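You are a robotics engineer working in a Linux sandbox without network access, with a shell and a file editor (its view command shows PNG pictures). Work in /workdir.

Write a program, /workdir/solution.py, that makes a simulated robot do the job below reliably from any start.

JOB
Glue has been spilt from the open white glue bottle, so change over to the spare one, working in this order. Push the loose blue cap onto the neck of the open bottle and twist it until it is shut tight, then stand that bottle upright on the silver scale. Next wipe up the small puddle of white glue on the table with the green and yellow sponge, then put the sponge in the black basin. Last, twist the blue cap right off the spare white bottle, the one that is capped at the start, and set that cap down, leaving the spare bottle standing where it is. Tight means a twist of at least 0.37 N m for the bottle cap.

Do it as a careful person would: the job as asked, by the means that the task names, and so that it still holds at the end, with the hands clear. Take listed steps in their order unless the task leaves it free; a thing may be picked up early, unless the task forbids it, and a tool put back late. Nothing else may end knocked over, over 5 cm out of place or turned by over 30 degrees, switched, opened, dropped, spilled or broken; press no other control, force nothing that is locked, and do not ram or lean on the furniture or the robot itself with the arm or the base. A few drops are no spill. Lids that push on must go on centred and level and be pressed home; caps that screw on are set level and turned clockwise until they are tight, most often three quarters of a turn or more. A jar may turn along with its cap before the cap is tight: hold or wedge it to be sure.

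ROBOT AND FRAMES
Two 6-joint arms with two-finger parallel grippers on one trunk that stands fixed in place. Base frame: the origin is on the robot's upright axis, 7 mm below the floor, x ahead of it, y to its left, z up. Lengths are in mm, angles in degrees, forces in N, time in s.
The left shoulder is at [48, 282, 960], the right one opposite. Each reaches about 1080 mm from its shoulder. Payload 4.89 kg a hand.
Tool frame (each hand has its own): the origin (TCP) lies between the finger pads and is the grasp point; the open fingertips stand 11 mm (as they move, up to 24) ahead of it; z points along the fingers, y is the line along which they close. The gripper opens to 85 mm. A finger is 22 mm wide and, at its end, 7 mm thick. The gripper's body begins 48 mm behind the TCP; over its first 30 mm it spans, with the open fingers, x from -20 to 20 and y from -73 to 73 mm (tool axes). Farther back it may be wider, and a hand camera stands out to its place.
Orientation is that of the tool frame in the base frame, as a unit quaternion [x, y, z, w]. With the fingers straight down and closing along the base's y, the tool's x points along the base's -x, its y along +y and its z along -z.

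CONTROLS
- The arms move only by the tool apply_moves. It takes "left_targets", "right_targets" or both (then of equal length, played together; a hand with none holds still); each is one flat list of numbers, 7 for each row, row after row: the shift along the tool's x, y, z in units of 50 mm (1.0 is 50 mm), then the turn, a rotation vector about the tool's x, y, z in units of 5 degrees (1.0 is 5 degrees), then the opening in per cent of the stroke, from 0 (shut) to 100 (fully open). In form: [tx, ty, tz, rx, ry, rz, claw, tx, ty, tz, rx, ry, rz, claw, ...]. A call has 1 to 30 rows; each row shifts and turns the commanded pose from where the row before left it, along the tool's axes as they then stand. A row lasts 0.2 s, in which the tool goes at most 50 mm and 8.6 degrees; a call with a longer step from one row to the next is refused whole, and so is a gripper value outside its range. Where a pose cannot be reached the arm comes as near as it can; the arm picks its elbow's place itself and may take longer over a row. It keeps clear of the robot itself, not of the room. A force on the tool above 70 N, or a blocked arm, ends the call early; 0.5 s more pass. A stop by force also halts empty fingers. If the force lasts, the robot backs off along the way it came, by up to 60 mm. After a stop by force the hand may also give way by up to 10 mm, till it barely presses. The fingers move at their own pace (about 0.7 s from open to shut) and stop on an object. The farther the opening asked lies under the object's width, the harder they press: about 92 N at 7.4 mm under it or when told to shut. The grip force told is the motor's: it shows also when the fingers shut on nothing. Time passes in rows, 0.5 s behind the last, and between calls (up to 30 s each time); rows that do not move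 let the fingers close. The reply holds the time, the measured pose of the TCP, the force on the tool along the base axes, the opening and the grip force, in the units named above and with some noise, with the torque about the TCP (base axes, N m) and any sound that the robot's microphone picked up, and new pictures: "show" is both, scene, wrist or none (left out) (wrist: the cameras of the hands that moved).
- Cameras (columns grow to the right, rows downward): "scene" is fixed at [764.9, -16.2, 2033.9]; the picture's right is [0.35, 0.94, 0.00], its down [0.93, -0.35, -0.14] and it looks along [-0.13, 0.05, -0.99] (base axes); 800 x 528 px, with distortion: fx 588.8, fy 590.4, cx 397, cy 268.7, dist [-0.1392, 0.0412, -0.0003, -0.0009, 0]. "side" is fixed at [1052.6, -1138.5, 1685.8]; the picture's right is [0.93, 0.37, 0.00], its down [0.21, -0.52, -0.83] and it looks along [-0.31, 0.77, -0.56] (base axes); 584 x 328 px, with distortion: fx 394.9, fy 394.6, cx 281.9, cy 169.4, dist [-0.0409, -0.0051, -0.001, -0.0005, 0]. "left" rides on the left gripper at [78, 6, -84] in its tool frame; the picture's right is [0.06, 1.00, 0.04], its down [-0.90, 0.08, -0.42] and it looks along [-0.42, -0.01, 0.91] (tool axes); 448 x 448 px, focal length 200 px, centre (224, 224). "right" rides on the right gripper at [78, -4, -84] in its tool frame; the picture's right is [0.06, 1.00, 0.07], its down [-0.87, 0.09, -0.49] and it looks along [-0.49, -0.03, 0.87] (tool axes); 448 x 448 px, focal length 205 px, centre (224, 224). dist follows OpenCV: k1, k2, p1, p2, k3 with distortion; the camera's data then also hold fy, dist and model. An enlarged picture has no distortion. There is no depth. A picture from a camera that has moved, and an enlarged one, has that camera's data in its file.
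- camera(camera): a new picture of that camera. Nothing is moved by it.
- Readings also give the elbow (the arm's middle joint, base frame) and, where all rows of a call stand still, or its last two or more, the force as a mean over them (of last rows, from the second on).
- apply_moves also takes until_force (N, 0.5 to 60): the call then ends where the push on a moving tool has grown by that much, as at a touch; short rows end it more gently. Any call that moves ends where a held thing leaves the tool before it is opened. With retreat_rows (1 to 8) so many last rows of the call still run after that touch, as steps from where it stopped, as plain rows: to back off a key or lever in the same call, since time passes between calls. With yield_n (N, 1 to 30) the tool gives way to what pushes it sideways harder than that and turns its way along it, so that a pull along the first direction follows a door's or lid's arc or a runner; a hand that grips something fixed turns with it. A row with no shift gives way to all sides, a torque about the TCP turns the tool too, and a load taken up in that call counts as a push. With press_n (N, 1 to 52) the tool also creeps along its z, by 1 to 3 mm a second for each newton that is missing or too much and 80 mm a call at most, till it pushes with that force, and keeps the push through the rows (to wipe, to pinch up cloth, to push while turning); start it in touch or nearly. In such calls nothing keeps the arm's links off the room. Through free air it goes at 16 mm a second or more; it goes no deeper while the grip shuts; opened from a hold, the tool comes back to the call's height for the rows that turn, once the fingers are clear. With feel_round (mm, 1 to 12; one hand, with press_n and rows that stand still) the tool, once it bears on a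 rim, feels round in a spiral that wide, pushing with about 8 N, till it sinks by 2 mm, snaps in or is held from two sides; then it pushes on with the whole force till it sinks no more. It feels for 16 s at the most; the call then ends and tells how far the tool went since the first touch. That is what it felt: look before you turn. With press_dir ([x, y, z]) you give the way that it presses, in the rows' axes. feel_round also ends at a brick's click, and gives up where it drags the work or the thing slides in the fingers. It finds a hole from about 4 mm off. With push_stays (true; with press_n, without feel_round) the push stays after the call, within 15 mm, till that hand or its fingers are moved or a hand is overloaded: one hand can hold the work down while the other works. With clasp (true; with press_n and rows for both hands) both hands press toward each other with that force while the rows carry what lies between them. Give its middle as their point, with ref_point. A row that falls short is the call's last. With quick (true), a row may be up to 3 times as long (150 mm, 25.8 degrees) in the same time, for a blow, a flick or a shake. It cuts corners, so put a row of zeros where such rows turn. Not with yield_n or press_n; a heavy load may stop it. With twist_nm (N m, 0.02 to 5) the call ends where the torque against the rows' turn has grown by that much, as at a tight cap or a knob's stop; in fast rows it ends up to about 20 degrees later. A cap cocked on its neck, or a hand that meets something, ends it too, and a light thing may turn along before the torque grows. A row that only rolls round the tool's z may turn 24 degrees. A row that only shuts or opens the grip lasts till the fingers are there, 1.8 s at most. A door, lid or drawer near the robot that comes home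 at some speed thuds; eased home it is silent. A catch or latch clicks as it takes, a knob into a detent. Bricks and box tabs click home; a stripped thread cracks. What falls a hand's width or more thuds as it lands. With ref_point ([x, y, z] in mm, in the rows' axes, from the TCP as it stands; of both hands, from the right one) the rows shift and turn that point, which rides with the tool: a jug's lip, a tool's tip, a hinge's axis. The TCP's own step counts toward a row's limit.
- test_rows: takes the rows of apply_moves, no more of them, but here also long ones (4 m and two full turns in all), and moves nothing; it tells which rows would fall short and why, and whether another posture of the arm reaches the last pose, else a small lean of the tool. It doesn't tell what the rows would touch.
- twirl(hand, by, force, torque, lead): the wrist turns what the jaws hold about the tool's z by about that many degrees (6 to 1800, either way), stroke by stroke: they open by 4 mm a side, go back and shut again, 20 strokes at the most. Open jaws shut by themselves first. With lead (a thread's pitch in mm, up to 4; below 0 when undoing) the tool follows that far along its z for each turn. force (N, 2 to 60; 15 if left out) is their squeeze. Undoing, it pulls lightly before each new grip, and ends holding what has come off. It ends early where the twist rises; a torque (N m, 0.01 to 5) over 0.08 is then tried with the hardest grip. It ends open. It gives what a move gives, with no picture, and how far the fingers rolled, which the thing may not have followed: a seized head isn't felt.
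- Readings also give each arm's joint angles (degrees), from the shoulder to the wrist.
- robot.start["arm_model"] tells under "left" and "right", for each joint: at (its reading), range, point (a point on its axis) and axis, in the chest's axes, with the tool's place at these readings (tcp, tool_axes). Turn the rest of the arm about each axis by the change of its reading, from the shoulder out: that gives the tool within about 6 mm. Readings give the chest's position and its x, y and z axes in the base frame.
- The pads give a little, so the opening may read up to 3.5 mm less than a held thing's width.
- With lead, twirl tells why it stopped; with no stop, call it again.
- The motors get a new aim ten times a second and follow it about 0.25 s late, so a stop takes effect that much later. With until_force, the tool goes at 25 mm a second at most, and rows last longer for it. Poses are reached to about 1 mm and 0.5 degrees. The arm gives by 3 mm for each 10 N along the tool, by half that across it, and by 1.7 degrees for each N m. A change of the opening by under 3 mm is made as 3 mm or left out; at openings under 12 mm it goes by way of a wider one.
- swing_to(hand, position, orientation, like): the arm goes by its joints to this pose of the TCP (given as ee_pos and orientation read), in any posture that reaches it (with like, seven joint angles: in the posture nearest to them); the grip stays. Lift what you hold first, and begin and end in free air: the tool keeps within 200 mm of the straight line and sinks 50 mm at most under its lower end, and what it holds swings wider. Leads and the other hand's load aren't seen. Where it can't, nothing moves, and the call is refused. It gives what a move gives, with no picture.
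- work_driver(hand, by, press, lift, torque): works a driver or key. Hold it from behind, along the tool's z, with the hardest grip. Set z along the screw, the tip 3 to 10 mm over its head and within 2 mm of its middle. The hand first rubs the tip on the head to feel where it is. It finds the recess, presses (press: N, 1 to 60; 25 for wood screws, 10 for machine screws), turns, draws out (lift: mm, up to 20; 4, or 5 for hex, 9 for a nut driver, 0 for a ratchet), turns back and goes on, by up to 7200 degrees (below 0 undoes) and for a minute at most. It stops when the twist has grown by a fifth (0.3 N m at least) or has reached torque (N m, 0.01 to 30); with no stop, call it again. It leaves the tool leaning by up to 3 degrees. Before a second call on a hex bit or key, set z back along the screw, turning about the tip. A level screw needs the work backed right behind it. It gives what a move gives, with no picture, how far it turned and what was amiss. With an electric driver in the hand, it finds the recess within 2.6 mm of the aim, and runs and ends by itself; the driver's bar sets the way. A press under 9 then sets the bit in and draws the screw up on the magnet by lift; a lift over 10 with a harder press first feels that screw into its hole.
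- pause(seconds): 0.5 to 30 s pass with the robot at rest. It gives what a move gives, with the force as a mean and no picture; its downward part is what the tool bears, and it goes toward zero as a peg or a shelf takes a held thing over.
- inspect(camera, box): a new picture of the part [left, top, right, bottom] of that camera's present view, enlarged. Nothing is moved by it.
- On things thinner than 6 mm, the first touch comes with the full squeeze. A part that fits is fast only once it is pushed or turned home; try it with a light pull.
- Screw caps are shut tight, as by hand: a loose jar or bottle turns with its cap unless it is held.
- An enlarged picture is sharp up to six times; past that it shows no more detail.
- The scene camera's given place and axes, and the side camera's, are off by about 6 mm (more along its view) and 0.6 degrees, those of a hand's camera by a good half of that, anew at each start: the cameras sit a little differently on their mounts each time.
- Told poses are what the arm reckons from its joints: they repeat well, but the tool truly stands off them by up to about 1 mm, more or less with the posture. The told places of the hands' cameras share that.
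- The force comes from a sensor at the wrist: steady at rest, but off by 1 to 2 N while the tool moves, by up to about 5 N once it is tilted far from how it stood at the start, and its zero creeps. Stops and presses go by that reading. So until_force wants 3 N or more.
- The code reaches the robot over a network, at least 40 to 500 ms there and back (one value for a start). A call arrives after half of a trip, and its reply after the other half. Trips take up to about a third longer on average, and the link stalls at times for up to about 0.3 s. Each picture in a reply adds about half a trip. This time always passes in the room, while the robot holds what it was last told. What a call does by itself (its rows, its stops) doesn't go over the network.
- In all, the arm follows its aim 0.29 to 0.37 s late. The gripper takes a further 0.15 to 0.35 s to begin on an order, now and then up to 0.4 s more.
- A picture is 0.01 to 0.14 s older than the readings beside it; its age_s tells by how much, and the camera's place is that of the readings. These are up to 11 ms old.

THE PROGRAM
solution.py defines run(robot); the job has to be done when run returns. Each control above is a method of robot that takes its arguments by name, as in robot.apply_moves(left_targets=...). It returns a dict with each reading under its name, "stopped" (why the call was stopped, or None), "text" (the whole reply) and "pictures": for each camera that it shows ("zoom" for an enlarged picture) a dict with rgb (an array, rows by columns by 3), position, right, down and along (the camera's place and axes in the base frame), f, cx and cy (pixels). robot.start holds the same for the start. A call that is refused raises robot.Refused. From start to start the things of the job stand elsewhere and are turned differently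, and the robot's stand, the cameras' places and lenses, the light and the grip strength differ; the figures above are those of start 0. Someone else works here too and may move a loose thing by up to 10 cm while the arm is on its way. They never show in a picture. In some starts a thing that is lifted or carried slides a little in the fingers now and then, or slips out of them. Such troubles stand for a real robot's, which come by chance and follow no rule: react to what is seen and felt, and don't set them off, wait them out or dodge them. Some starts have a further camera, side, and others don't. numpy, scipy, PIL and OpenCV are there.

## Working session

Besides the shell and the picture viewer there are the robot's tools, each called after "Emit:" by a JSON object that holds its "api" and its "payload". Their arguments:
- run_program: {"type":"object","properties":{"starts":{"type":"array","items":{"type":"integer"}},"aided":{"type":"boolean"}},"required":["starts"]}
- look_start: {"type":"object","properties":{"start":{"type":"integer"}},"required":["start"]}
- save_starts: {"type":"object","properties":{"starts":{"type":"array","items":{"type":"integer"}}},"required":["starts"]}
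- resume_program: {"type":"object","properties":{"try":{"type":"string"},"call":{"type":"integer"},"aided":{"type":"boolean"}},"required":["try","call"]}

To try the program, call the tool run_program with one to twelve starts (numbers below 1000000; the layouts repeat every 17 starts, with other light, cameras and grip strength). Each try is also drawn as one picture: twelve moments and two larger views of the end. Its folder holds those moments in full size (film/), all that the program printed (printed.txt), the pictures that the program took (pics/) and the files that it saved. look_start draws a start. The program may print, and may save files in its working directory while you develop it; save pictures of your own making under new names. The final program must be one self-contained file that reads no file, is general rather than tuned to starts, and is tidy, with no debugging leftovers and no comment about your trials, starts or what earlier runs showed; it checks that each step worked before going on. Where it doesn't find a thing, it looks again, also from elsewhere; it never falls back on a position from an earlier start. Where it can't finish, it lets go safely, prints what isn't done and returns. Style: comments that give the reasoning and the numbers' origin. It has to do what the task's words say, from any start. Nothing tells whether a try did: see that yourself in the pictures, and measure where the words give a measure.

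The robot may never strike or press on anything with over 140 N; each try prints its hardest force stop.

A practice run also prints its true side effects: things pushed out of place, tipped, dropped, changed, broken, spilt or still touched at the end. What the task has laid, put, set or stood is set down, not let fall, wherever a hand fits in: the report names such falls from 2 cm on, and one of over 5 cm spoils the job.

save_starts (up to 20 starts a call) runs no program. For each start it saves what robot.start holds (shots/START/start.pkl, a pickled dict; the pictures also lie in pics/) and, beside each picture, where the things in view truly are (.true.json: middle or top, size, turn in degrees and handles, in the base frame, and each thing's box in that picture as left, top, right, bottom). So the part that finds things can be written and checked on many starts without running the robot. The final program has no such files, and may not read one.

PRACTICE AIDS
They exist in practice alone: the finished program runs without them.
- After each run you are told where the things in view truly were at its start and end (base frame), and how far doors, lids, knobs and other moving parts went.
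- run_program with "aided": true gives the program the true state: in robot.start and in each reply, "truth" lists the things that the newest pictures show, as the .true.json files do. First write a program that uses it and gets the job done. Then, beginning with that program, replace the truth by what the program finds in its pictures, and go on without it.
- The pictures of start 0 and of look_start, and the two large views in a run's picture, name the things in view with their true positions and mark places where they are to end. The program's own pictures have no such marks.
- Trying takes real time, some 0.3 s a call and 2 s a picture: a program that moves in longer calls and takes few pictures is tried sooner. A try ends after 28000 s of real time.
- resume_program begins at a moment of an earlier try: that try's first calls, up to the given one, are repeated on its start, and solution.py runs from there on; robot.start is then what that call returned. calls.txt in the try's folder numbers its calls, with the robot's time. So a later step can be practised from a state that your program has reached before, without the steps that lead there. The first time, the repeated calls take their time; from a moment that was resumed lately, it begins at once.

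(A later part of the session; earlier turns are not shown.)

Emit:
{"api": "run_program", "payload": {"starts": [102,103,104,105,106,107,108,109,110,111,112,113], "aided": false}}

```text
start 102: the program ran to its end; ended at 437 s after 255 calls; force stops 0; side effects: none; picture: runs/026_start102/film.png
truly, at the start (base frame, mm): glue bottle middle [795.0, 79.0, 918.0], turned 118.0 degrees; kitchen scale pan top [757.0, 370.0, 842.0], turned -83.0 degrees; sponge middle [667.0, -118.0, 839.0]; black basin top [729.0, -420.0, 826.0], turned -79.0 degrees; glue bottle middle [800.0, -118.0, 918.0], turned 16.0 degrees; bottle cap middle [800.0, -118.0, 1008.0], turned 16.0 degrees; bottle cap middle [643.0, 183.0, 831.0], turned -142.0 degrees; kitchen scale tare button middle [654.0, 298.0, 843.0], slid to -0.0 (shut 0.0, open 2.0); kitchen scale middle [738.0, 368.0, 832.0], turned -83.0 degrees; tuck flap middle [805.0, 271.0, 823.0], turned to 0.0 degrees (shut 0.0, open 90.0); basin middle [729.0, -420.0, 892.0], turned -79.0 degrees
truly, at the end (base frame, mm): glue bottle middle [755.0, 371.0, 938.0], turned 116.0 degrees; kitchen scale pan top [757.0, 370.0, 842.0], turned -83.0 degrees; sponge middle [743.0, -418.0, 844.0]; black basin top [729.0, -420.0, 826.0], turned -79.0 degrees; glue bottle middle [800.0, -118.0, 918.0], turned 16.0 degrees; bottle cap middle [755.0, 371.0, 1028.0], turned 108.0 degrees; kitchen scale tare button middle [654.0, 298.0, 843.0], slid to -0.0 (shut 0.0, open 2.0); basin middle [729.0, -420.0, 892.0], turned -79.0 degrees
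truly, parts that move: kitchen scale tare button slides from 0 (shut) to 2 (open) mm: -0 at the start, -0 to -0 on the way, -0 at the end; tuck flap turns from 0 (shut) to 90 (open) degrees: 0 at the start, -0.4 to 0 on the way, -0.4 at the end; tuck flap turns from 0 (shut) to 90 (open) degrees: 0 at the start, 0 to 0 on the way, 0 at the end; tuck flap turns from 0 (shut) to 90 (open) degrees: 0 at the start, 0 to 0 on the way, 0 at the end; tuck flap turns from 0 (shut) to 90 (open) degrees: 0 at the start, 0 to 0 on the way, 0 at the end; tuck flap turns from 0 (shut) to 90 (open) degrees: 0 at the start, 0 to 0 on the way, 0 at the end; lid panel turns from 0 (shut) to -90 (open) degrees: 0.2 at the start, 0.2 to 0.2 on the way, 0.2 at the end; lid panel turns from 0 (shut) to -90 (open) degrees: 0.1 at the start, 0.1 to 0.1 on the way, 0.1 at the end
Done: find the things
Done: cap the open bottle
Done: stand it on the scale
Done: wipe up the glue
Done: put the sponge in the basin
Done: take the spare bottle's cap off and set it down

start 103: the program ran to its end; ended at 574 s after 320 calls; force stops 0; side effects: none; picture: runs/026_start103/film.png
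truly, at the start (base frame, mm): glue bottle middle [740.0, 214.0, 912.0], turned -93.0 degrees; kitchen scale pan top [773.0, 408.0, 835.0], turned -80.0 degrees; sponge middle [693.0, -99.0, 833.0]; black basin top [709.0, -346.0, 819.0], turned -84.0 degrees; glue bottle middle [809.0, -71.0, 912.0], turned -71.0 degrees; bottle cap middle [636.0, 249.0, 824.0], turned -123.0 degrees; kitchen scale tare button middle [673.0, 329.0, 836.0], slid to -0.0 (shut 0.0, open 2.0); bottle cap middle [809.0, -71.0, 1003.0], turned -71.0 degrees
truly, at the end (base frame, mm): glue bottle middle [774.0, 410.0, 931.0], turned -94.0 degrees; kitchen scale pan top [773.0, 408.0, 835.0], turned -80.0 degrees; sponge middle [718.0, -343.0, 838.0]; black basin top [709.0, -346.0, 819.0], turned -84.0 degrees; glue bottle middle [810.0, -71.0, 912.0], turned -71.0 degrees; bottle cap middle [774.0, 410.0, 1022.0], turned -166.0 degrees; basin middle [709.0, -346.0, 886.0], turned -84.0 degrees; kitchen scale tare button middle [673.0, 329.0, 836.0], slid to -0.0 (shut 0.0, open 2.0); crumpled tissue middle [654.0, -418.0, 832.0], turned -84.0 degrees
truly, parts that move: kitchen scale tare button slides from 0 (shut) to 2 (open) mm: -0 at the start, -0 to -0 on the way, -0 at the end; tuck flap turns from 0 (shut) to 90 (open) degrees: 0 at the start, 0 to 0 on the way, 0 at the end; tuck flap turns from 0 (shut) to 90 (open) degrees: 0 at the start, 0 to 0 on the way, 0 at the end; tuck flap turns from 0 (shut) to 90 (open) degrees: 0 at the start, 0 to 0 on the way, 0 at the end; outer dust flap turns from 0 (shut) to 90 (open) degrees: 0 at the start, 0 to 0 on the way, -0 at the end; lid panel turns from 0 (shut) to -90 (open) degrees: 0.2 at the start, 0.2 to 0.2 on the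 way, 0.2 at the end; lid panel turns from 0 (shut) to -90 (open) degrees: 0.1 at the start, 0.1 to 0.1 on the way, 0.1 at the end; lid panel turns from 0 (shut) to -90 (open) degrees: 0 at the start, 0 to 0 on the way, 0 at the end
Done: find the things
Trying to cap the open bottle: the cap does not sit straight in the fingers
Trying to cap the open bottle: the cap does not sit straight in the fingers
Done: cap the open bottle
Done: stand it on the scale
Done: wipe up the glue
Done: put the sponge in the basin
Done: take the spare bottle's cap off and set it down

start 104: the program ran to its end; ended at 549 s after 271 calls; force stops 0; side effects: none; picture: runs/026_start104/film.png
truly, at the start (base frame, mm): glue bottle middle [690.0, 164.0, 801.0], turned 87.0 degrees; kitchen scale pan top [740.0, 312.0, 735.0], turned -101.0 degrees; sponge middle [578.0, -70.0, 733.0]; black basin top [642.0, -331.0, 721.0], turned -94.0 degrees; glue bottle middle [709.0, -101.0, 801.0], turned 80.0 degrees; bottle cap middle [709.0, -101.0, 880.0], turned 80.0 degrees; basin middle [642.0, -331.0, 778.0], turned -94.0 degrees; crumpled tissue middle [584.0, -385.0, 732.0], turned -94.0 degrees; kitchen scale tare button middle [635.0, 279.0, 735.0], slid to -0.0 (shut 0.0, open 2.0); bottle cap middle [611.0, 209.0, 725.0], turned -95.0 degrees; glue tub middle [843.0, -370.0, 750.0], turned -91.0 degrees; outer dust flap middle [879.0, -253.0, 728.0], turned to -0.0 degrees (shut 0.0, open 90.0); kitchen scale middle [724.0, 315.0, 726.0], turned -101.0 degrees; outer dust flap middle [885.0, -255.0, 729.0], turned to -0.0 degrees (shut 0.0, open 90.0); glue brush middle [870.0, -513.0, 803.0], turned -69.0 degrees
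truly, at the end (base frame, mm): glue bottle middle [738.0, 316.0, 818.0], turned 88.0 degrees; kitchen scale pan top [740.0, 312.0, 734.0], turned -101.0 degrees; sponge middle [659.0, -332.0, 736.0]; black basin top [642.0, -331.0, 721.0], turned -94.0 degrees; glue bottle middle [710.0, -101.0, 801.0], turned 80.0 degrees; bottle cap middle [738.0, 316.0, 897.0], turned -132.0 degrees
truly, parts that move: kitchen scale tare button slides from 0 (shut) to 2 (open) mm: -0 at the start, -0 to -0 on the way, -0 at the end; outer dust flap turns from 0 (shut) to 90 (open) degrees: -0 at the start, -0 to -0 on the way, -0 at the end; outer dust flap turns from 0 (shut) to 90 (open) degrees: -0 at the start, -0 to -0 on the way, -0 at the end; outer dust flap turns from 0 (shut) to 90 (open) degrees: 0 at the start, 0 to 0 on the way, -0 at the end; tuck flap turns from 0 (shut) to 90 (open) degrees: 0 at the start, 0 to 0 on the way, 0 at the end; tuck flap turns from 0 (shut) to 90 (open) degrees: 0 at the start, 0 to 0 on the way, 0 at the end; tuck flap turns from 0 (shut) to 90 (open) degrees: 0.1 at the start, 0.1 to 0.1 on the way, 0.1 at the end; lid panel turns from 0 (shut) to -90 (open) degrees: 0.2 at the start, 0.2 to 0.2 on the way, 0.2 at the end
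Done: find the things
Trying to cap the open bottle: the cap does not sit straight in the fingers
Done: cap the open bottle
Done: stand it on the scale
Done: wipe up the glue
Done: put the sponge in the basin
Done: take the spare bottle's cap off and set it down

start 105: the program ran to its end; ended at 544 s after 252 calls; force stops 0; side effects: none; picture: runs/026_start105/film.png
truly, at the start (base frame, mm): glue bottle middle [699.0, 129.0, 803.0], turned -131.0 degrees; kitchen scale pan top [695.0, 283.0, 736.0], turned -89.0 degrees; sponge middle [708.0, -15.0, 735.0]; black basin top [606.0, -379.0, 723.0], turned -93.0 degrees; glue bottle middle [660.0, -154.0, 803.0], turned 88.0 degrees; bottle cap middle [660.0, -154.0, 882.0], turned 88.0 degrees; kitchen scale tare button middle [599.0, 228.0, 737.0], slid to -0.0 (shut 0.0, open 2.0); bottle cap middle [604.0, 151.0, 727.0], turned -51.0 degrees; basin middle [606.0, -379.0, 780.0], turned -93.0 degrees; kitchen scale middle [678.0, 282.0, 728.0], turned -89.0 degrees; crumpled tissue middle [548.0, -434.0, 734.0], turned -93.0 degrees; glue tub middle [814.0, -415.0, 752.0], turned -67.0 degrees; outer dust flap middle [850.0, -306.0, 730.0], turned to -0.0 degrees (shut 0.0, open 90.0); outer dust flap middle [855.0, -308.0, 730.0], turned to -0.0 degrees (shut 0.0, open 90.0); glue brush middle [799.0, -592.0, 805.0], turned -59.0 degrees; outer dust flap middle [825.0, 241.0, 721.0], turned to 0.0 degrees (shut 0.0, open 90.0)
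truly, at the end (base frame, mm): glue bottle middle [696.0, 286.0, 820.0], turned -131.0 degrees; kitchen scale pan top [695.0, 283.0, 736.0], turned -89.0 degrees; sponge middle [614.0, -370.0, 738.0]; black basin top [606.0, -379.0, 723.0], turned -93.0 degrees; glue bottle middle [660.0, -154.0, 803.0], turned 88.0 degrees; bottle cap middle [696.0, 286.0, 899.0], turned -133.0 degrees
truly, parts that move: kitchen scale tare button slides from 0 (shut) to 2 (open) mm: -0 at the start, -0 to -0 on the way, -0 at the end; outer dust flap turns from 0 (shut) to 90 (open) degrees: -0 at the start, -0 to -0 on the way, -0 at the end; outer dust flap turns from 0 (shut) to 90 (open) degrees: -0 at the start, -0 to -0 on the way, -0 at the end; outer dust flap turns from 0 (shut) to 90 (open) degrees: 0 at the start, 0 to 0 on the way, 0 at the end; outer dust flap turns from 0 (shut) to 90 (open) degrees: 0 at the start, 0 to 0 on the way, 0 at the end; outer side panel turns from 180 (shut) to 90 (open) degrees: 180 at the start, 180 to 180 on the way, 180 at the end; tuck flap turns from 0 (shut) to 90 (open) degrees: 0 at the start, 0 to 0 on the way, 0 at the end; tuck flap turns from 0 (shut) to 90 (open) degrees: 0 at the start, 0 to 0 on the way, 0 at the end
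Done: find the things
Done: cap the open bottle
Done: stand it on the scale
Done: wipe up the glue
Done: put the sponge in the basin
Done: take the spare bottle's cap off and set it down

start 106: the program ran to its end; ended at 260 s after 188 calls; force stops 0; side effects: sponge was laid on the spill, not wiped over it; picture: runs/026_start106/film.png
truly, at the start (base frame, mm): glue bottle middle [814.0, 275.0, 902.0], turned 107.0 degrees; kitchen scale pan top [739.0, 486.0, 825.0], turned -86.0 degrees; sponge middle [668.0, -61.0, 823.0]; black basin top [741.0, -299.0, 810.0], turned -92.0 degrees; glue bottle middle [798.0, -15.0, 902.0], turned 161.0 degrees; bottle cap middle [637.0, 306.0, 815.0], turned -133.0 degrees; kitchen scale tare button middle [632.0, 418.0, 827.0], slid to -0.0 (shut 0.0, open 2.0); bottle cap middle [798.0, -15.0, 992.0], turned 161.0 degrees
truly, at the end (base frame, mm): glue bottle middle [815.0, 276.0, 902.0], turned 107.0 degrees; kitchen scale pan top [739.0, 486.0, 825.0], turned -86.0 degrees; sponge middle [668.0, -61.0, 823.0]; black basin top [741.0, -299.0, 810.0], turned -92.0 degrees; glue bottle middle [798.0, -15.0, 902.0], turned 161.0 degrees; bottle cap middle [584.0, 302.0, 827.0], turned 4.0 degrees; kitchen scale tare button middle [632.0, 418.0, 827.0], slid to -0.0 (shut 0.0, open 2.0); basin middle [741.0, -299.0, 876.0], turned -92.0 degrees
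truly, parts that move: kitchen scale tare button slides from 0 (shut) to 2 (open) mm: -0 at the start, -0 to -0 on the way, -0 at the end; outer dust flap turns from 0 (shut) to 90 (open) degrees: 0 at the start, 0 to 0 on the way, 0 at the end; tuck flap turns from 0 (shut) to 90 (open) degrees: 0 at the start, 0 to 0 on the way, 0 at the end; tuck flap turns from 0 (shut) to 90 (open) degrees: 0 at the start, 0 to 0 on the way, 0 at the end; outer side panel turns from 180 (shut) to 90 (open) degrees: 180 at the start, 180 to 180.1 on the way, 180 at the end; lid panel turns from 0 (shut) to -90 (open) degrees: 0.2 at the start, 0.2 to 0.2 on the way, 0.2 at the end; lid panel turns from 0 (shut) to -90 (open) degrees: 0.1 at the start, 0.1 to 0.1 on the way, 0.1 at the end; lid panel turns from 0 (shut) to -90 (open) degrees: 0.1 at the start, 0.1 to 0.1 on the way, 0.1 at the end
Done: find the things
Trying to cap the open bottle: the cap does not sit straight in the fingers
Trying to cap the open bottle: the cap is not where it was
Trying to cap the open bottle: the cap is not where it was
Trying to cap the open bottle: the cap is not where it was
Trying to cap the open bottle: the cap is not where it was
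Not done: cap the open bottle; stand it on the scale; wipe up the glue; put the sponge in the basin; take the spare bottle's cap off and set it down

start 107: the program ran to its end; ended at 389 s after 225 calls; force stops 0; side effects: none; picture: runs/026_start107/film.png
truly, at the start (base frame, mm): glue bottle middle [717.0, 201.0, 896.0], turned 154.0 degrees; kitchen scale pan top [715.0, 375.0, 821.0], turned -81.0 degrees; sponge middle [662.0, -88.0, 819.0]; black basin top [711.0, -373.0, 805.0], turned -75.0 degrees; glue bottle middle [798.0, -134.0, 896.0], turned 169.0 degrees; bottle cap middle [798.0, -134.0, 986.0], turned 169.0 degrees; kitchen scale tare button middle [614.0, 301.0, 822.0], slid to -0.0 (shut 0.0, open 2.0); bottle cap middle [621.0, 217.0, 810.0], turned -40.0 degrees; basin middle [711.0, -373.0, 870.0], turned -75.0 degrees; kitchen scale middle [696.0, 372.0, 811.0], turned -81.0 degrees; crumpled tissue middle [668.0, -452.0, 818.0], turned -75.0 degrees; tuck flap middle [790.0, 369.0, 802.0], turned to -0.7 degrees (shut 0.0, open 90.0)
truly, at the end (base frame, mm): glue bottle middle [717.0, 376.0, 916.0], turned 152.0 degrees; kitchen scale pan top [715.0, 375.0, 821.0], turned -81.0 degrees; sponge middle [729.0, -369.0, 823.0]; black basin top [711.0, -373.0, 805.0], turned -75.0 degrees; glue bottle middle [797.0, -137.0, 896.0], turned 167.0 degrees; bottle cap middle [716.0, 376.0, 1006.0], turned -107.0 degrees; kitchen scale tare button middle [614.0, 301.0, 822.0], slid to -0.0 (shut 0.0, open 2.0); basin middle [711.0, -373.0, 870.0], turned -75.0 degrees
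truly, parts that move: kitchen scale tare button slides from 0 (shut) to 2 (open) mm: -0 at the start, -0 to -0 on the way, -0 at the end; tuck flap turns from 0 (shut) to 90 (open) degrees: -0.7 at the start, -0.7 to -0.6 on the way, -0.7 at the end; tuck flap turns from 0 (shut) to 90 (open) degrees: -0.7 at the start, -0.7 to -0.7 on the way, -0.7 at the end; lid panel turns from 0 (shut) to -90 (open) degrees: 0.5 at the start, 0.5 to 0.6 on the way, 0.6 at the end; tuck flap turns from 0 (shut) to 90 (open) degrees: 0 at the start, 0 to 0 on the way, 0 at the end; outer dust flap turns from 0 (shut) to 90 (open) degrees: 0 at the start, 0 to 0 on the way, -0 at the end; tuck flap turns from 0 (shut) to 90 (open) degrees: 0 at the start, 0 to 0 on the way, 0 at the end; lid panel turns from 0 (shut) to -90 (open) degrees: 0.2 at the start, 0.2 to 0.2 on the way, 0.2 at the end
Done: find the things
Done: cap the open bottle
Done: stand it on the scale
Done: wipe up the glue
Done: put the sponge in the basin
Done: take the spare bottle's cap off and set it down

start 108: the program ran to its end; ended at 411 s after 224 calls; force stops 0; side effects: none; picture: runs/026_start108/film.png
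truly, at the start (base frame, mm): glue bottle middle [735.0, 92.0, 913.0], turned 108.0 degrees; kitchen scale pan top [680.0, 464.0, 837.0], turned -90.0 degrees; sponge middle [648.0, -42.0, 834.0]; black basin top [686.0, -318.0, 821.0], turned -68.0 degrees; glue bottle middle [755.0, -54.0, 913.0], turned 109.0 degrees; bottle cap middle [755.0, -54.0, 1004.0], turned 109.0 degrees; bottle cap middle [583.0, 269.0, 826.0], turned -133.0 degrees; basin middle [686.0, -318.0, 887.0], turned -68.0 degrees; kitchen scale tare button middle [569.0, 404.0, 837.0], slid to -0.0 (shut 0.0, open 2.0)
truly, at the end (base frame, mm): glue bottle middle [680.0, 466.0, 933.0], turned 107.0 degrees; kitchen scale pan top [681.0, 464.0, 837.0], turned -90.0 degrees; sponge middle [698.0, -305.0, 839.0]; black basin top [686.0, -318.0, 821.0], turned -68.0 degrees; glue bottle middle [756.0, -54.0, 913.0], turned 110.0 degrees; bottle cap middle [680.0, 466.0, 1024.0], turned 120.0 degrees; basin middle [686.0, -318.0, 887.0], turned -68.0 degrees; kitchen scale tare button middle [569.0, 404.0, 838.0], slid to -0.0 (shut 0.0, open 2.0); crumpled tissue middle [653.0, -403.0, 834.0], turned -68.0 degrees
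truly, parts that move: kitchen scale tare button slides from 0 (shut) to 2 (open) mm: -0 at the start, -0 to -0 on the way, -0 at the end; tuck flap turns from 0 (shut) to 90 (open) degrees: 0 at the start, 0 to 0 on the way, 0 at the end; tuck flap turns from 0 (shut) to 90 (open) degrees: 0 at the start, 0 to 0 on the way, 0 at the end; tuck flap turns from 0 (shut) to 90 (open) degrees: 0 at the start, 0 to 0 on the way, 0 at the end; lid panel turns from 0 (shut) to -90 (open) degrees: 0.2 at the start, 0.2 to 0.2 on the way, 0.2 at the end; lid panel turns from 0 (shut) to -90 (open) degrees: 0.1 at the start, 0.1 to 0.1 on the way, 0.1 at the end; lid panel turns from 0 (shut) to -90 (open) degrees: 0.2 at the start, 0.2 to 0.2 on the way, 0.2 at the end; tuck flap turns from 0 (shut) to 90 (open) degrees: -0.4 at the start, -0.6 to -0.4 on the way, -0.6 at the end
Done: find the things
Done: cap the open bottle
Done: stand it on the scale
Done: wipe up the glue
Done: put the sponge in the basin
Done: take the spare bottle's cap off and set it down

start 109: the program ran to its end; ended at 421 s after 227 calls; force stops 0; side effects: none; picture: runs/026_start109/film.png
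truly, at the start (base frame, mm): glue bottle middle [773.0, 96.0, 880.0], turned 163.0 degrees; kitchen scale pan top [762.0, 306.0, 807.0], turned -78.0 degrees; sponge middle [753.0, -60.0, 805.0]; black basin top [624.0, -442.0, 792.0], turned -85.0 degrees; glue bottle middle [658.0, -137.0, 880.0], turned 148.0 degrees; bottle cap middle [658.0, -137.0, 968.0], turned 148.0 degrees; kitchen scale tare button middle [668.0, 229.0, 808.0], slid to -0.0 (shut 0.0, open 2.0); bottle cap middle [649.0, 141.0, 796.0], turned -125.0 degrees; basin middle [624.0, -442.0, 856.0], turned -85.0 degrees; kitchen scale middle [744.0, 302.0, 798.0], turned -78.0 degrees
truly, at the end (base frame, mm): glue bottle middle [766.0, 306.0, 899.0], turned 162.0 degrees; kitchen scale pan top [762.0, 306.0, 807.0], turned -78.0 degrees; sponge middle [634.0, -431.0, 809.0]; black basin top [624.0, -442.0, 792.0], turned -85.0 degrees; glue bottle middle [659.0, -136.0, 880.0], turned 149.0 degrees; bottle cap middle [766.0, 307.0, 987.0], turned 153.0 degrees; basin middle [624.0, -442.0, 856.0], turned -85.0 degrees
truly, parts that move: kitchen scale tare button slides from 0 (shut) to 2 (open) mm: -0 at the start, -0 to -0 on the way, -0 at the end; tuck flap turns from 0 (shut) to 90 (open) degrees: -0.8 at the start, -0.9 to -0.8 on the way, -0.9 at the end; lid panel turns from 0 (shut) to -90 (open) degrees: 0.9 at the start, 0.9 to 0.9 on the way, 0.9 at the end; tuck flap turns from 0 (shut) to 90 (open) degrees: 0 at the start, 0 to 0 on the way, 0 at the end; tuck flap turns from 0 (shut) to 90 (open) degrees: 0 at the start, 0 to 0 on the way, 0 at the end; outer dust flap turns from 0 (shut) to 90 (open) degrees: 0 at the start, 0 to 0 on the way, -0 at the end;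 lid panel turns from 0 (shut) to -90 (open) degrees: 0.2 at the start, 0.2 to 0.2 on the way, 0.2 at the end; lid panel turns from 0 (shut) to -90 (open) degrees: 0.1 at the start, 0.1 to 0.1 on the way, 0.1 at the end
Done: find the things
Done: cap the open bottle
Done: stand it on the scale
Done: wipe up the glue
Done: put the sponge in the basin
Done: take the spare bottle's cap off and set it down

start 110: the program ran to its end; ended at 480 s after 252 calls; force stops 0; side effects: none; picture: runs/026_start110/film.png
truly, at the start (base frame, mm): glue bottle middle [757.0, 46.0, 910.0], turned -96.0 degrees; kitchen scale pan top [747.0, 389.0, 835.0], turned -110.0 degrees; sponge middle [604.0, -76.0, 833.0]; black basin top [659.0, -381.0, 819.0], turned -74.0 degrees; glue bottle middle [746.0, -67.0, 910.0], turned 170.0 degrees; bottle cap middle [746.0, -67.0, 1000.0], turned 170.0 degrees; bottle cap middle [640.0, 237.0, 824.0], turned -112.0 degrees; kitchen scale tare button middle [623.0, 372.0, 836.0], slid to -0.0 (shut 0.0, open 2.0)
truly, at the end (base frame, mm): glue bottle middle [748.0, 388.0, 929.0], turned -96.0 degrees; kitchen scale pan top [747.0, 389.0, 835.0], turned -110.0 degrees; sponge middle [674.0, -366.0, 837.0]; black basin top [659.0, -381.0, 819.0], turned -74.0 degrees; glue bottle middle [747.0, -68.0, 910.0], turned 170.0 degrees; bottle cap middle [748.0, 388.0, 1019.0], turned 140.0 degrees; basin middle [659.0, -381.0, 885.0], turned -74.0 degrees; kitchen scale tare button middle [623.0, 372.0, 836.0], slid to -0.0 (shut 0.0, open 2.0); crumpled tissue middle [618.0, -461.0, 832.0], turned -74.0 degrees
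truly, parts that move: kitchen scale tare button slides from 0 (shut) to 2 (open) mm: -0 at the start, -0 to -0 on the way, -0 at the end; tuck flap turns from 0 (shut) to 90 (open) degrees: 0 at the start, 0 to 0 on the way, 0 at the end; tuck flap turns from 0 (shut) to 90 (open) degrees: 0 at the start, 0 to 0 on the way, 0 at the end; lid panel turns from 0 (shut) to -90 (open) degrees: 0.2 at the start, 0.2 to 0.2 on the way, 0.2 at the end; lid panel turns from 0 (shut) to -90 (open) degrees: 0.1 at the start, 0.1 to 0.1 on the way, 0.1 at the end; lid panel turns from 0 (shut) to -90 (open) degrees: 0.1 at the start, 0.1 to 0.1 on the way, 0.1 at the end; front panel turns from 180 (shut) to 0 (open) degrees: 180.1 at the start, 180.1 to 180.1 on the way, 180.1 at the end; outer dust flap turns from 0 (shut) to 90 (open) degrees: 0 at the start, 0 to 0 on the way, -0 at the end
Done: find the things
Done: cap the open bottle
Done: stand it on the scale
Done: wipe up the glue
Done: put the sponge in the basin
Done: take the spare bottle's cap off and set it down

start 111: the program ran to its end; ended at 416 s after 226 calls; force stops 0; side effects: none; picture: runs/026_start111/film.png
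truly, at the start (base frame, mm): glue bottle middle [760.0, 207.0, 904.0], turned -69.0 degrees; kitchen scale pan top [687.0, 433.0, 828.0], turned -72.0 degrees; sponge middle [543.0, -89.0, 826.0]; black basin top [635.0, -347.0, 812.0], turned -106.0 degrees; glue bottle middle [685.0, -81.0, 904.0], turned 6.0 degrees; bottle cap middle [685.0, -81.0, 995.0], turned 6.0 degrees; kitchen scale tare button middle [600.0, 342.0, 829.0], slid to -0.0 (shut 0.0, open 2.0); bottle cap middle [586.0, 241.0, 817.0], turned -120.0 degrees; kitchen scale middle [669.0, 427.0, 818.0], turned -72.0 degrees; outer dust flap middle [810.0, 337.0, 811.0], turned to 0.0 degrees (shut 0.0, open 90.0); outer side panel middle [873.0, 293.0, 811.0], turned to 180.0 degrees (shut 180.0, open 90.0)
truly, at the end (base frame, mm): glue bottle middle [688.0, 437.0, 924.0], turned -71.0 degrees; kitchen scale pan top [687.0, 433.0, 828.0], turned -72.0 degrees; sponge middle [641.0, -344.0, 830.0]; black basin top [635.0, -347.0, 812.0], turned -106.0 degrees; glue bottle middle [685.0, -82.0, 904.0], turned 5.0 degrees; bottle cap middle [688.0, 437.0, 1014.0], turned 144.0 degrees; basin middle [635.0, -347.0, 879.0], turned -106.0 degrees; kitchen scale tare button middle [600.0, 342.0, 829.0], slid to -0.0 (shut 0.0, open 2.0); crumpled tissue middle [556.0, -393.0, 825.0], turned -106.0 degrees
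truly, parts that move: kitchen scale tare button slides from 0 (shut) to 2 (open) mm: -0 at the start, -0 to -0 on the way, -0 at the end; outer dust flap turns from 0 (shut) to 90 (open) degrees: 0 at the start, 0 to 0 on the way, -0 at the end; outer side panel turns from 180 (shut) to 90 (open) degrees: 180 at the start, 180 to 180.1 on the way, 180 at the end; tuck flap turns from 0 (shut) to 90 (open) degrees: 0 at the start, 0 to 0 on the way, 0 at the end; tuck flap turns from 0 (shut) to 90 (open) degrees: 0 at the start, 0 to 0 on the way, 0 at the end; outer bottom flap turns from 0 (shut) to 90 (open) degrees: 0 at the start, 0 to 0 on the way, 0 at the end; lid panel turns from 0 (shut) to -90 (open) degrees: 0.2 at the start, 0 to 0.2 on the way, 0 at the end; lid panel turns from 0 (shut) to -90 (open) degrees: 0.2 at the start, 0.2 to 0.2 on the way, 0.2 at the end
Done: find the things
Done: cap the open bottle
Done: stand it on the scale
Done: wipe up the glue
Done: put the sponge in the basin
Done: take the spare bottle's cap off and set it down

start 112: the program ran to its end; ended at 421 s after 226 calls; force stops 0; side effects: none; picture: runs/026_start112/film.png
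truly, at the start (base frame, mm): glue bottle middle [684.0, 193.0, 801.0], turned 120.0 degrees; kitchen scale pan top [679.0, 363.0, 736.0], turned -97.0 degrees; sponge middle [656.0, -78.0, 733.0]; black basin top [695.0, -314.0, 721.0], turned -78.0 degrees; glue bottle middle [763.0, -58.0, 801.0], turned -98.0 degrees; bottle cap middle [763.0, -57.0, 880.0], turned -98.0 degrees; kitchen scale tare button middle [576.0, 323.0, 736.0], slid to -0.0 (shut 0.0, open 2.0); bottle cap middle [591.0, 216.0, 725.0], turned -139.0 degrees; kitchen scale middle [662.0, 365.0, 727.0], turned -97.0 degrees; basin middle [695.0, -314.0, 779.0], turned -78.0 degrees; tuck flap middle [772.0, 262.0, 719.0], turned to 0.0 degrees (shut 0.0, open 90.0); outer side panel middle [620.0, 605.0, 814.0], turned to 180.1 degrees (shut 180.0, open 90.0); outer dust flap middle [553.0, 612.0, 814.0], turned to 0.0 degrees (shut 0.0, open 90.0); outer bottom flap middle [681.0, 595.0, 814.0], turned to 0.0 degrees (shut 0.0, open 90.0)
truly, at the end (base frame, mm): glue bottle middle [679.0, 366.0, 819.0], turned 119.0 degrees; kitchen scale pan top [679.0, 363.0, 736.0], turned -97.0 degrees; sponge middle [708.0, -298.0, 737.0]; black basin top [695.0, -314.0, 721.0], turned -78.0 degrees; glue bottle middle [763.0, -58.0, 801.0], turned -98.0 degrees; bottle cap middle [678.0, 366.0, 898.0], turned 156.0 degrees
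truly, parts that move: kitchen scale tare button slides from 0 (shut) to 2 (open) mm: -0 at the start, -0 to -0 on the way, -0 at the end; tuck flap turns from 0 (shut) to 90 (open) degrees: 0 at the start, 0 to 0 on the way, 0 at the end; outer side panel turns from 180 (shut) to 90 (open) degrees: 180.1 at the start, 180.1 to 180.1 on the way, 180.1 at the end; outer dust flap turns from 0 (shut) to 90 (open) degrees: 0 at the start, 0 to 0 on the way, -0 at the end; outer bottom flap turns from 0 (shut) to 90 (open) degrees: 0 at the start, 0 to 0 on the way, 0 at the end; tuck flap turns from 0 (shut) to 90 (open) degrees: 0 at the start, 0 to 0 on the way, 0 at the end; lid panel turns from 0 (shut) to -90 (open) degrees: 0.2 at the start, 0.2 to 0.2 on the way, 0.2 at the end; tuck flap turns from 0 (shut) to 90 (open) degrees: 0 at the start, 0 to 0 on the way, 0 at the end
Done: find the things
Done: cap the open bottle
Done: stand it on the scale
Done: wipe up the glue
Done: put the sponge in the basin
Done: take the spare bottle's cap off and set it down

start 113: the program ran to its end; ended at 457 s after 225 calls; force stops 0; side effects: none; picture: runs/026_start113/film.png
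truly, at the start (base frame, mm): glue bottle middle [725.0, 167.0, 892.0], turned -2.0 degrees; kitchen scale pan top [748.0, 419.0, 818.0], turned -78.0 degrees; sponge middle [638.0, -100.0, 816.0]; black basin top [681.0, -368.0, 803.0], turned -92.0 degrees; glue bottle middle [769.0, -75.0, 892.0], turned 72.0 degrees; bottle cap middle [769.0, -75.0, 981.0], turned 72.0 degrees; kitchen scale tare button middle [652.0, 340.0, 819.0], slid to -0.0 (shut 0.0, open 2.0); bottle cap middle [626.0, 228.0, 807.0], turned -128.0 degrees; basin middle [681.0, -368.0, 867.0], turned -92.0 degrees; kitchen scale middle [729.0, 415.0, 808.0], turned -78.0 degrees; crumpled tissue middle [617.0, -430.0, 815.0], turned -92.0 degrees
truly, at the end (base frame, mm): glue bottle middle [746.0, 421.0, 911.0], turned -3.0 degrees; kitchen scale pan top [748.0, 419.0, 818.0], turned -78.0 degrees; sponge middle [694.0, -360.0, 820.0]; black basin top [681.0, -368.0, 803.0], turned -92.0 degrees; glue bottle middle [769.0, -75.0, 892.0], turned 72.0 degrees; bottle cap middle [746.0, 421.0, 1000.0], turned 137.0 degrees; basin middle [681.0, -368.0, 867.0], turned -92.0 degrees; kitchen scale tare button middle [652.0, 340.0, 819.0], slid to -0.0 (shut 0.0, open 2.0)
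truly, parts that move: kitchen scale tare button slides from 0 (shut) to 2 (open) mm: -0 at the start, -0 to -0 on the way, -0 at the end; tuck flap turns from 0 (shut) to 90 (open) degrees: 0 at the start, 0 to 0 on the way, 0 at the end; tuck flap turns from 0 (shut) to 90 (open) degrees: 0 at the start, 0 to 0 on the way, 0 at the end; outer dust flap turns from 0 (shut) to 90 (open) degrees: 0 at the start, 0 to 0 on the way, -0 at the end; tuck flap turns from 0 (shut) to 90 (open) degrees: 0 at the start, 0 to 0 on the way, 0 at the end; lid panel turns from 0 (shut) to -90 (open) degrees: 0.2 at the start, 0.2 to 0.2 on the way, 0.2 at the end; lid panel turns from 0 (shut) to -90 (open) degrees: 0.1 at the start, 0.1 to 0.1 on the way, 0.1 at the end; lid panel turns from 0 (shut) to -90 (open) degrees: 0.1 at the start, 0.1 to 0.1 on the way, 0.1 at the end
Done: find the things
Done: cap the open bottle
Done: stand it on the scale
Done: wipe up the glue
Done: put the sponge in the basin
Done: take the spare bottle's cap off and set it down
```

```bash
cd /workdir; for s in 103 104 106; do echo == $s; ls runs/026_start$s/pics | grep png | tr '\n' ' '; echo; done; sed -n 55,90p runs/026_start106/calls.txt | cut -c1-200; cat dev/mont.py
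```

```text
== 103
000_left.png 000_right.png 000_scene.png 000_side.png 003_zoom.png 004_zoom.png 005_zoom.png 006_zoom.png 010_zoom.png 013_zoom.png 017_zoom.png 020_zoom.png 022_zoom.png 023_zoom.png 024_zoom.png 025_zoom.png 026_zoom.png 028_zoom.png 029_zoom.png 030_zoom.png 042_zoom.png 044_zoom.png 048_zoom.png 051_zoom.png 060_zoom.png 061_zoom.png 062_zoom.png 063_zoom.png 067_zoom.png 071_zoom.png 074_zoom.png 082_zoom.png 086_zoom.png 088_zoom.png 090_zoom.png 094_zoom.png 095_zoom.png 104_zoom.png 105_zoom.png 106_zoom.png 107_zoom.png 115_zoom.png 116_zoom.png 117_zoom.png 119_zoom.png 122_zoom.png 126_zoom.png 129_zoom.png 137_zoom.png 140_zoom.png 142_zoom.png 144_zoom.png 148_zoom.png 149_zoom.png 157_zoom.png 158_zoom.png 159_zoom.png 160_zoom.png 168_zoom.png 169_zoom.png 170_zoom.png 171_zoom.png 175_zoom.png 178_zoom.png 181_zoom.png 188_zoom.png 192_zoom.png 194_zoom.png 196_zoom.png 199_zoom.png 200_zoom.png 213_zoom.png 220_zoom.png 221_zoom.png 222_zoom.png 223_zoom.png 225_zoom.png 228_zoom.png 231_zoom.png 238_zoom.png 242_zoom.png 244_zoom.png 245_zoom.png 246_zoom.png 247_zoom.png 249_zoom.png 252_zoom.png 256_zoom.png 260_zoom.png 312_zoom.png 315_zoom.png 321_zoom.png 322_zoom.png 323_zoom.png 324_zoom.png 328_zoom.png 332_zoom.png 334_zoom.png 336_zoom.png 339_zoom.png 361_zoom.png 362_zoom.png 363_zoom.png 364_zoom.png 
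== 104
000_left.png 000_right.png 000_scene.png 000_side.png 003_zoom.png 004_zoom.png 005_zoom.png 007_zoom.png 011_zoom.png 013_zoom.png 018_zoom.png 021_zoom.png 023_zoom.png 024_zoom.png 025_zoom.png 027_zoom.png 028_zoom.png 029_zoom.png 030_zoom.png 031_zoom.png 043_zoom.png 046_zoom.png 050_zoom.png 053_zoom.png 062_zoom.png 063_zoom.png 064_zoom.png 065_zoom.png 069_zoom.png 073_zoom.png 077_zoom.png 085_zoom.png 089_zoom.png 091_zoom.png 093_zoom.png 095_zoom.png 097_zoom.png 106_zoom.png 107_zoom.png 108_zoom.png 109_zoom.png 118_zoom.png 119_zoom.png 120_zoom.png 121_zoom.png 124_zoom.png 128_zoom.png 131_zoom.png 139_zoom.png 142_zoom.png 144_zoom.png 146_zoom.png 149_zoom.png 150_zoom.png 163_zoom.png 170_zoom.png 171_zoom.png 172_zoom.png 173_zoom.png 175_zoom.png 178_zoom.png 182_zoom.png 188_zoom.png 193_zoom.png 195_zoom.png 196_zoom.png 197_zoom.png 198_zoom.png 200_zoom.png 204_zoom.png 207_zoom.png 211_zoom.png 264_zoom.png 266_zoom.png 272_zoom.png 273_zoom.png 275_zoom.png 276_zoom.png 280_zoom.png 283_zoom.png 285_zoom.png 287_zoom.png 290_zoom.png 311_zoom.png 313_zoom.png 314_zoom.png 315_zoom.png 
== 106
000_left.png 000_right.png 000_scene.png 000_side.png 003_zoom.png 004_zoom.png 005_zoom.png 006_zoom.png 010_zoom.png 013_zoom.png 017_zoom.png 020_zoom.png 022_zoom.png 023_zoom.png 024_zoom.png 025_zoom.png 026_zoom.png 027_zoom.png 028_zoom.png 029_zoom.png 042_zoom.png 044_zoom.png 048_zoom.png 051_zoom.png 060_zoom.png 061_zoom.png 062_zoom.png 063_zoom.png 067_zoom.png 071_zoom.png 074_zoom.png 082_zoom.png 086_zoom.png 088_zoom.png 090_zoom.png 092_zoom.png 093_zoom.png 103_zoom.png 104_zoom.png 105_zoom.png 106_zoom.png 114_zoom.png 115_zoom.png 116_zoom.png 118_zoom.png 119_zoom.png 120_zoom.png 121_zoom.png 122_zoom.png 125_zoom.png 126_zoom.png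 127_zoom.png 128_zoom.png 132_zoom.png 133_zoom.png 141_zoom.png 142_zoom.png 143_zoom.png 144_zoom.png 145_zoom.png 146_zoom.png 147_zoom.png 148_zoom.png 152_zoom.png 153_zoom.png 154_zoom.png 155_zoom.png 158_zoom.png 159_zoom.png 167_zoom.png 168_zoom.png 169_zoom.png 170_zoom.png 171_zoom.png 172_zoom.png 173_zoom.png 174_zoom.png 178_zoom.png 179_zoom.png 180_zoom.png 181_zoom.png 184_zoom.png 185_zoom.png 193_zoom.png 194_zoom.png 195_zoom.png 196_zoom.png 197_zoom.png 198_zoom.png 199_zoom.png 200_zoom.png 204_zoom.png 205_zoom.png 206_zoom.png 207_zoom.png 210_zoom.png 211_zoom.png 
55 93.4 s apply_moves
56 96.0 s apply_moves
57 96.0 s inspect
58 97.1 s apply_moves
59 98.8 s apply_moves
60 98.9 s inspect
61 100.3 s apply_moves
62 102.6 s apply_moves
63 103.7 s apply_moves
64 110.5 s apply_moves
65 113.1 s apply_moves
66 113.1 s inspect
67 114.2 s apply_moves
68 118.7 s apply_moves
69 118.8 s inspect
70 120.4 s apply_moves
71 120.5 s inspect
72 122.1 s apply_moves
73 122.2 s inspect
74 123.8 s apply_moves
75 123.8 s inspect
76 124.0 s inspect
77 125.4 s apply_moves
78 127.3 s apply_moves
79 131.9 s apply_moves
80 135.4 s swing_to
81 136.4 s apply_moves
82 142.9 s apply_moves
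83 143.0 s inspect
84 143.2 s inspect
85 143.3 s inspect
86 144.1 s inspect
87 148.1 s apply_moves
88 151.5 s apply_moves
89 152.8 s apply_moves
90 154.2 s apply_moves
import sys,cv2,numpy as np
def mont(fs,cols,out='/tmp/a.png',h=448):
    ims=[cv2.imread(f) if isinstance(f,str) else f for f in fs]
    ims=[cv2.resize(i,(int(i.shape[1]*h/i.shape[0]),h),interpolation=cv2.INTER_AREA if i.shape[0]>h else cv2.INTER_CUBIC) for i in ims]
    for i,f in zip(ims,fs):
        if isinstance(f,str): cv2.putText(i,f.split('/')[-1][:-4],(3,14),0,0.5,(0,255,255),1)
    rows=[np.hstack(ims[i:i+cols]) for i in range(0,len(ims),cols)];W=max(r.shape[1] for r in rows)
    cv2.imwrite(out,np.vstack([np.pad(r,((0,0),(0,W-r.shape[1]),(0,0))) for r in rows]))
if __name__=='__main__': mont(sys.argv[3:],int(sys.argv[1]),h=int(sys.argv[2]))
```

```bash
cd /workdir && a=runs/026_start103/pics; b=runs/026_start104/pics; c=runs/026_start106/pics; python3 dev/mont.py 5 260 $a/074_zoom.png $a/095_zoom.png $a/129_zoom.png $a/149_zoom.png $a/200_zoom.png $b/077_zoom.png $b/097_zoom.png $b/131_zoom.png $b/150_zoom.png $b/095_zoom.png $c/074_zoom.png $c/092_zoom.png $c/093_zoom.png $c/132_zoom.png $c/133_zoom.png; sed -n 90,105p runs/026_start106/calls.txt
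```

```text
90 154.2 s apply_moves
91 157.8 s apply_moves
92 159.1 s apply_moves
93 159.2 s inspect
94 159.3 s inspect
95 159.5 s inspect
96 160.0 s inspect
97 160.2 s inspect
98 160.3 s inspect
99 160.5 s inspect
100 161.0 s inspect
101 163.5 s apply_moves
102 165.9 s apply_moves
103 165.9 s inspect
104 166.1 s inspect
105 166.2 s inspect
```

View /tmp/a.png

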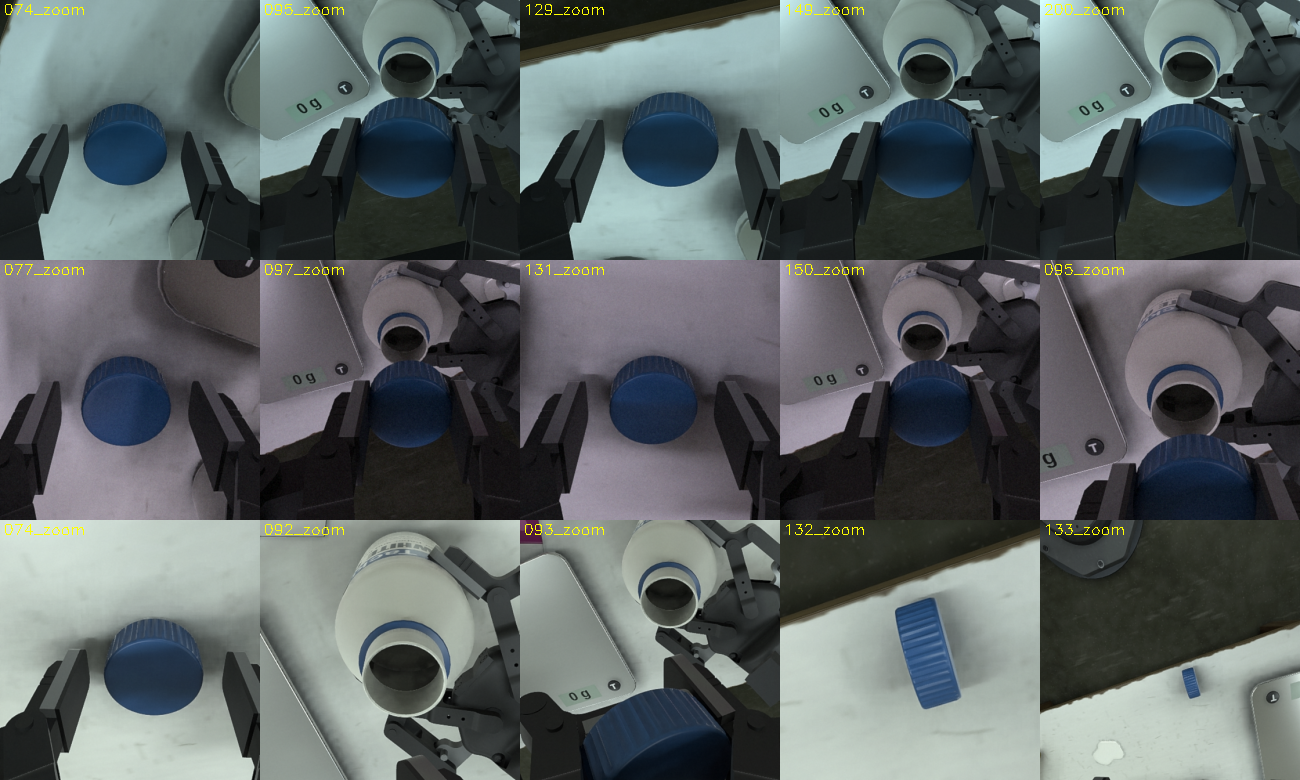

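```bash
cd /workdir && c=runs/026_start106/pics; python3 dev/mont.py 4 330 $c/074_zoom.png $c/082_zoom.png $c/086_zoom.png $c/090_zoom.png $c/093_zoom.png $c/104_zoom.png $c/115_zoom.png runs/026_start106/film/05_*.png; sed -n 44,58p runs/026_start106/calls.txt; ls runs/026_start106 runs/026_start106/film; cat $c/093_zoom.json; cat dev/inj.sh; sed -n 1,30p dev/zv.py
```

```text
44 77.4 s apply_moves
45 78.5 s apply_moves
46 82.7 s apply_moves
47 84.5 s apply_moves
48 84.6 s inspect
49 84.7 s inspect
50 84.8 s inspect
51 85.3 s inspect
52 89.0 s swing_to
53 91.7 s apply_moves
54 91.8 s inspect
55 93.4 s apply_moves
56 96.0 s apply_moves
57 96.0 s inspect
58 97.1 s apply_moves
runs/026_start106:
calls.txt
film
film.png
pics
printed.txt
solution.py

runs/026_start106/film:
00_0s.png
01_21s.png
02_41s.png
03_52s.png
04_77s.png
05_96s.png
06_119s.png
07_143s.png
08_170s.png
09_191s.png
10_227s.png
11_260s.png
{"position": [888.3, 249.1, 1164.4], "right": [-0.3123, -0.9494, -0.032], "down": [-0.8363, 0.2589, 0.4834], "along": [-0.4506, 0.1777, -0.8749], "f": 508.2, "cx": 241.4, "cy": 175.5, "age_s": 0.123}#!/bin/sh
# inj.sh file 'modes dict' STOP
cd /workdir; dev/mk.sh; sed "s/__MODES__/$2/; s/__STOP__/$3/" dev/$1 >> solution.py; python3 -m py_compile solution.py
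from data import *
def zview(f):
    p=pic(f);v=View(p,p.get('R',np.eye(3)),p['err']);v.p=p;return v
def scenes(pat,skip=2):
    for d in sorted(glob.glob(pat)):
        for f in sorted(glob.glob(d+'/z*_scene.png'))[skip:]:
            v=zview(f)
            if v.f<900: yield d,f,v
```

View /tmp/a.png

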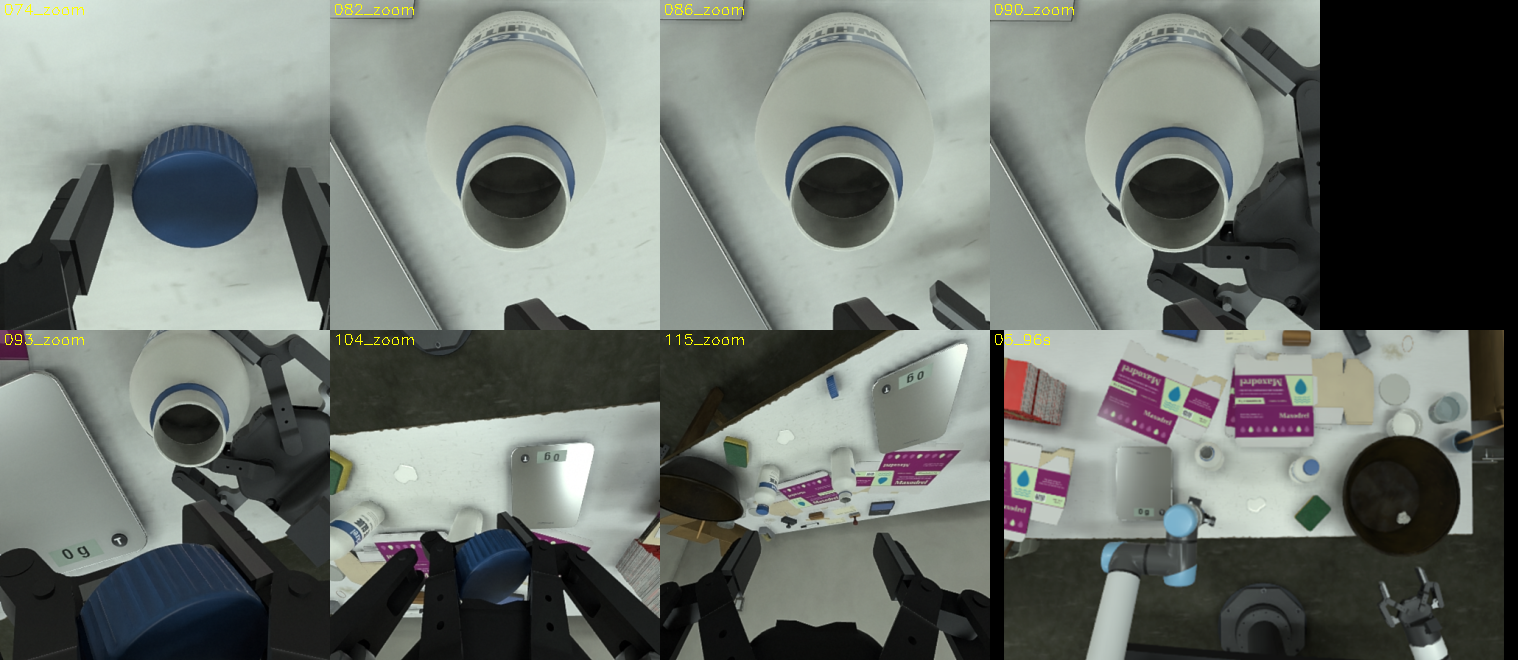

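```bash
cd /workdir && for s in 102 103 107 108 111; do grep -A12 swing_to runs/026_start$s/calls.txt | head -14 | tail -6 | awk '{printf "%s:%s %s  ",$1,$2,substr($4,1,3)} END{print ""}'; done
cat > solution.py <<'E'
import numpy as np, cv2
def show(robot,r,tag):
    print(tag,{k[5:]:r[k] for k in r if k in('left_ee_pos','left_force','left_finger_gap','left_finger_force','left_moment')},r.get('stopped'),[(t['centre'],t.get('tilt')) for t in r.get('truth') or [] if t['name']=='bottle cap'])
    p=robot.camera(camera='left')['pictures']['left'];cv2.imwrite(tag+'.png',p['rgb'][...,::-1])
def run(robot):
    show(robot,robot.start,'a')
    r=robot.apply_moves(left_targets=[0,0,-0.2,0,0,0,0]*2);show(robot,r,'b')
    r=robot.apply_moves(left_targets=[0,0,-0.48,0,0,0,0]*5);show(robot,r,'c')
    r=robot.apply_moves(left_targets=[0,0,-0.48,0,0,0,0]*5);show(robot,r,'d')
E
```

```text
60:94.5 ins  61:95.7 app  62:97.8 app  63:98.8 app  64:105.5 app  --:   
60:101.5 ins  61:103.0 app  62:105.3 app  63:106.5 app  64:113.3 app  --:   
60:96.3 ins  61:97.7 app  62:99.9 app  63:101.0 app  64:107.7 app  --:   
60:100.3 ins  61:101.7 app  62:104.1 app  63:105.3 app  64:112.1 app  --:   
60:99.3 ins  61:100.8 app  62:102.3 app  63:103.5 app  64:110.3 app  --:   
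```

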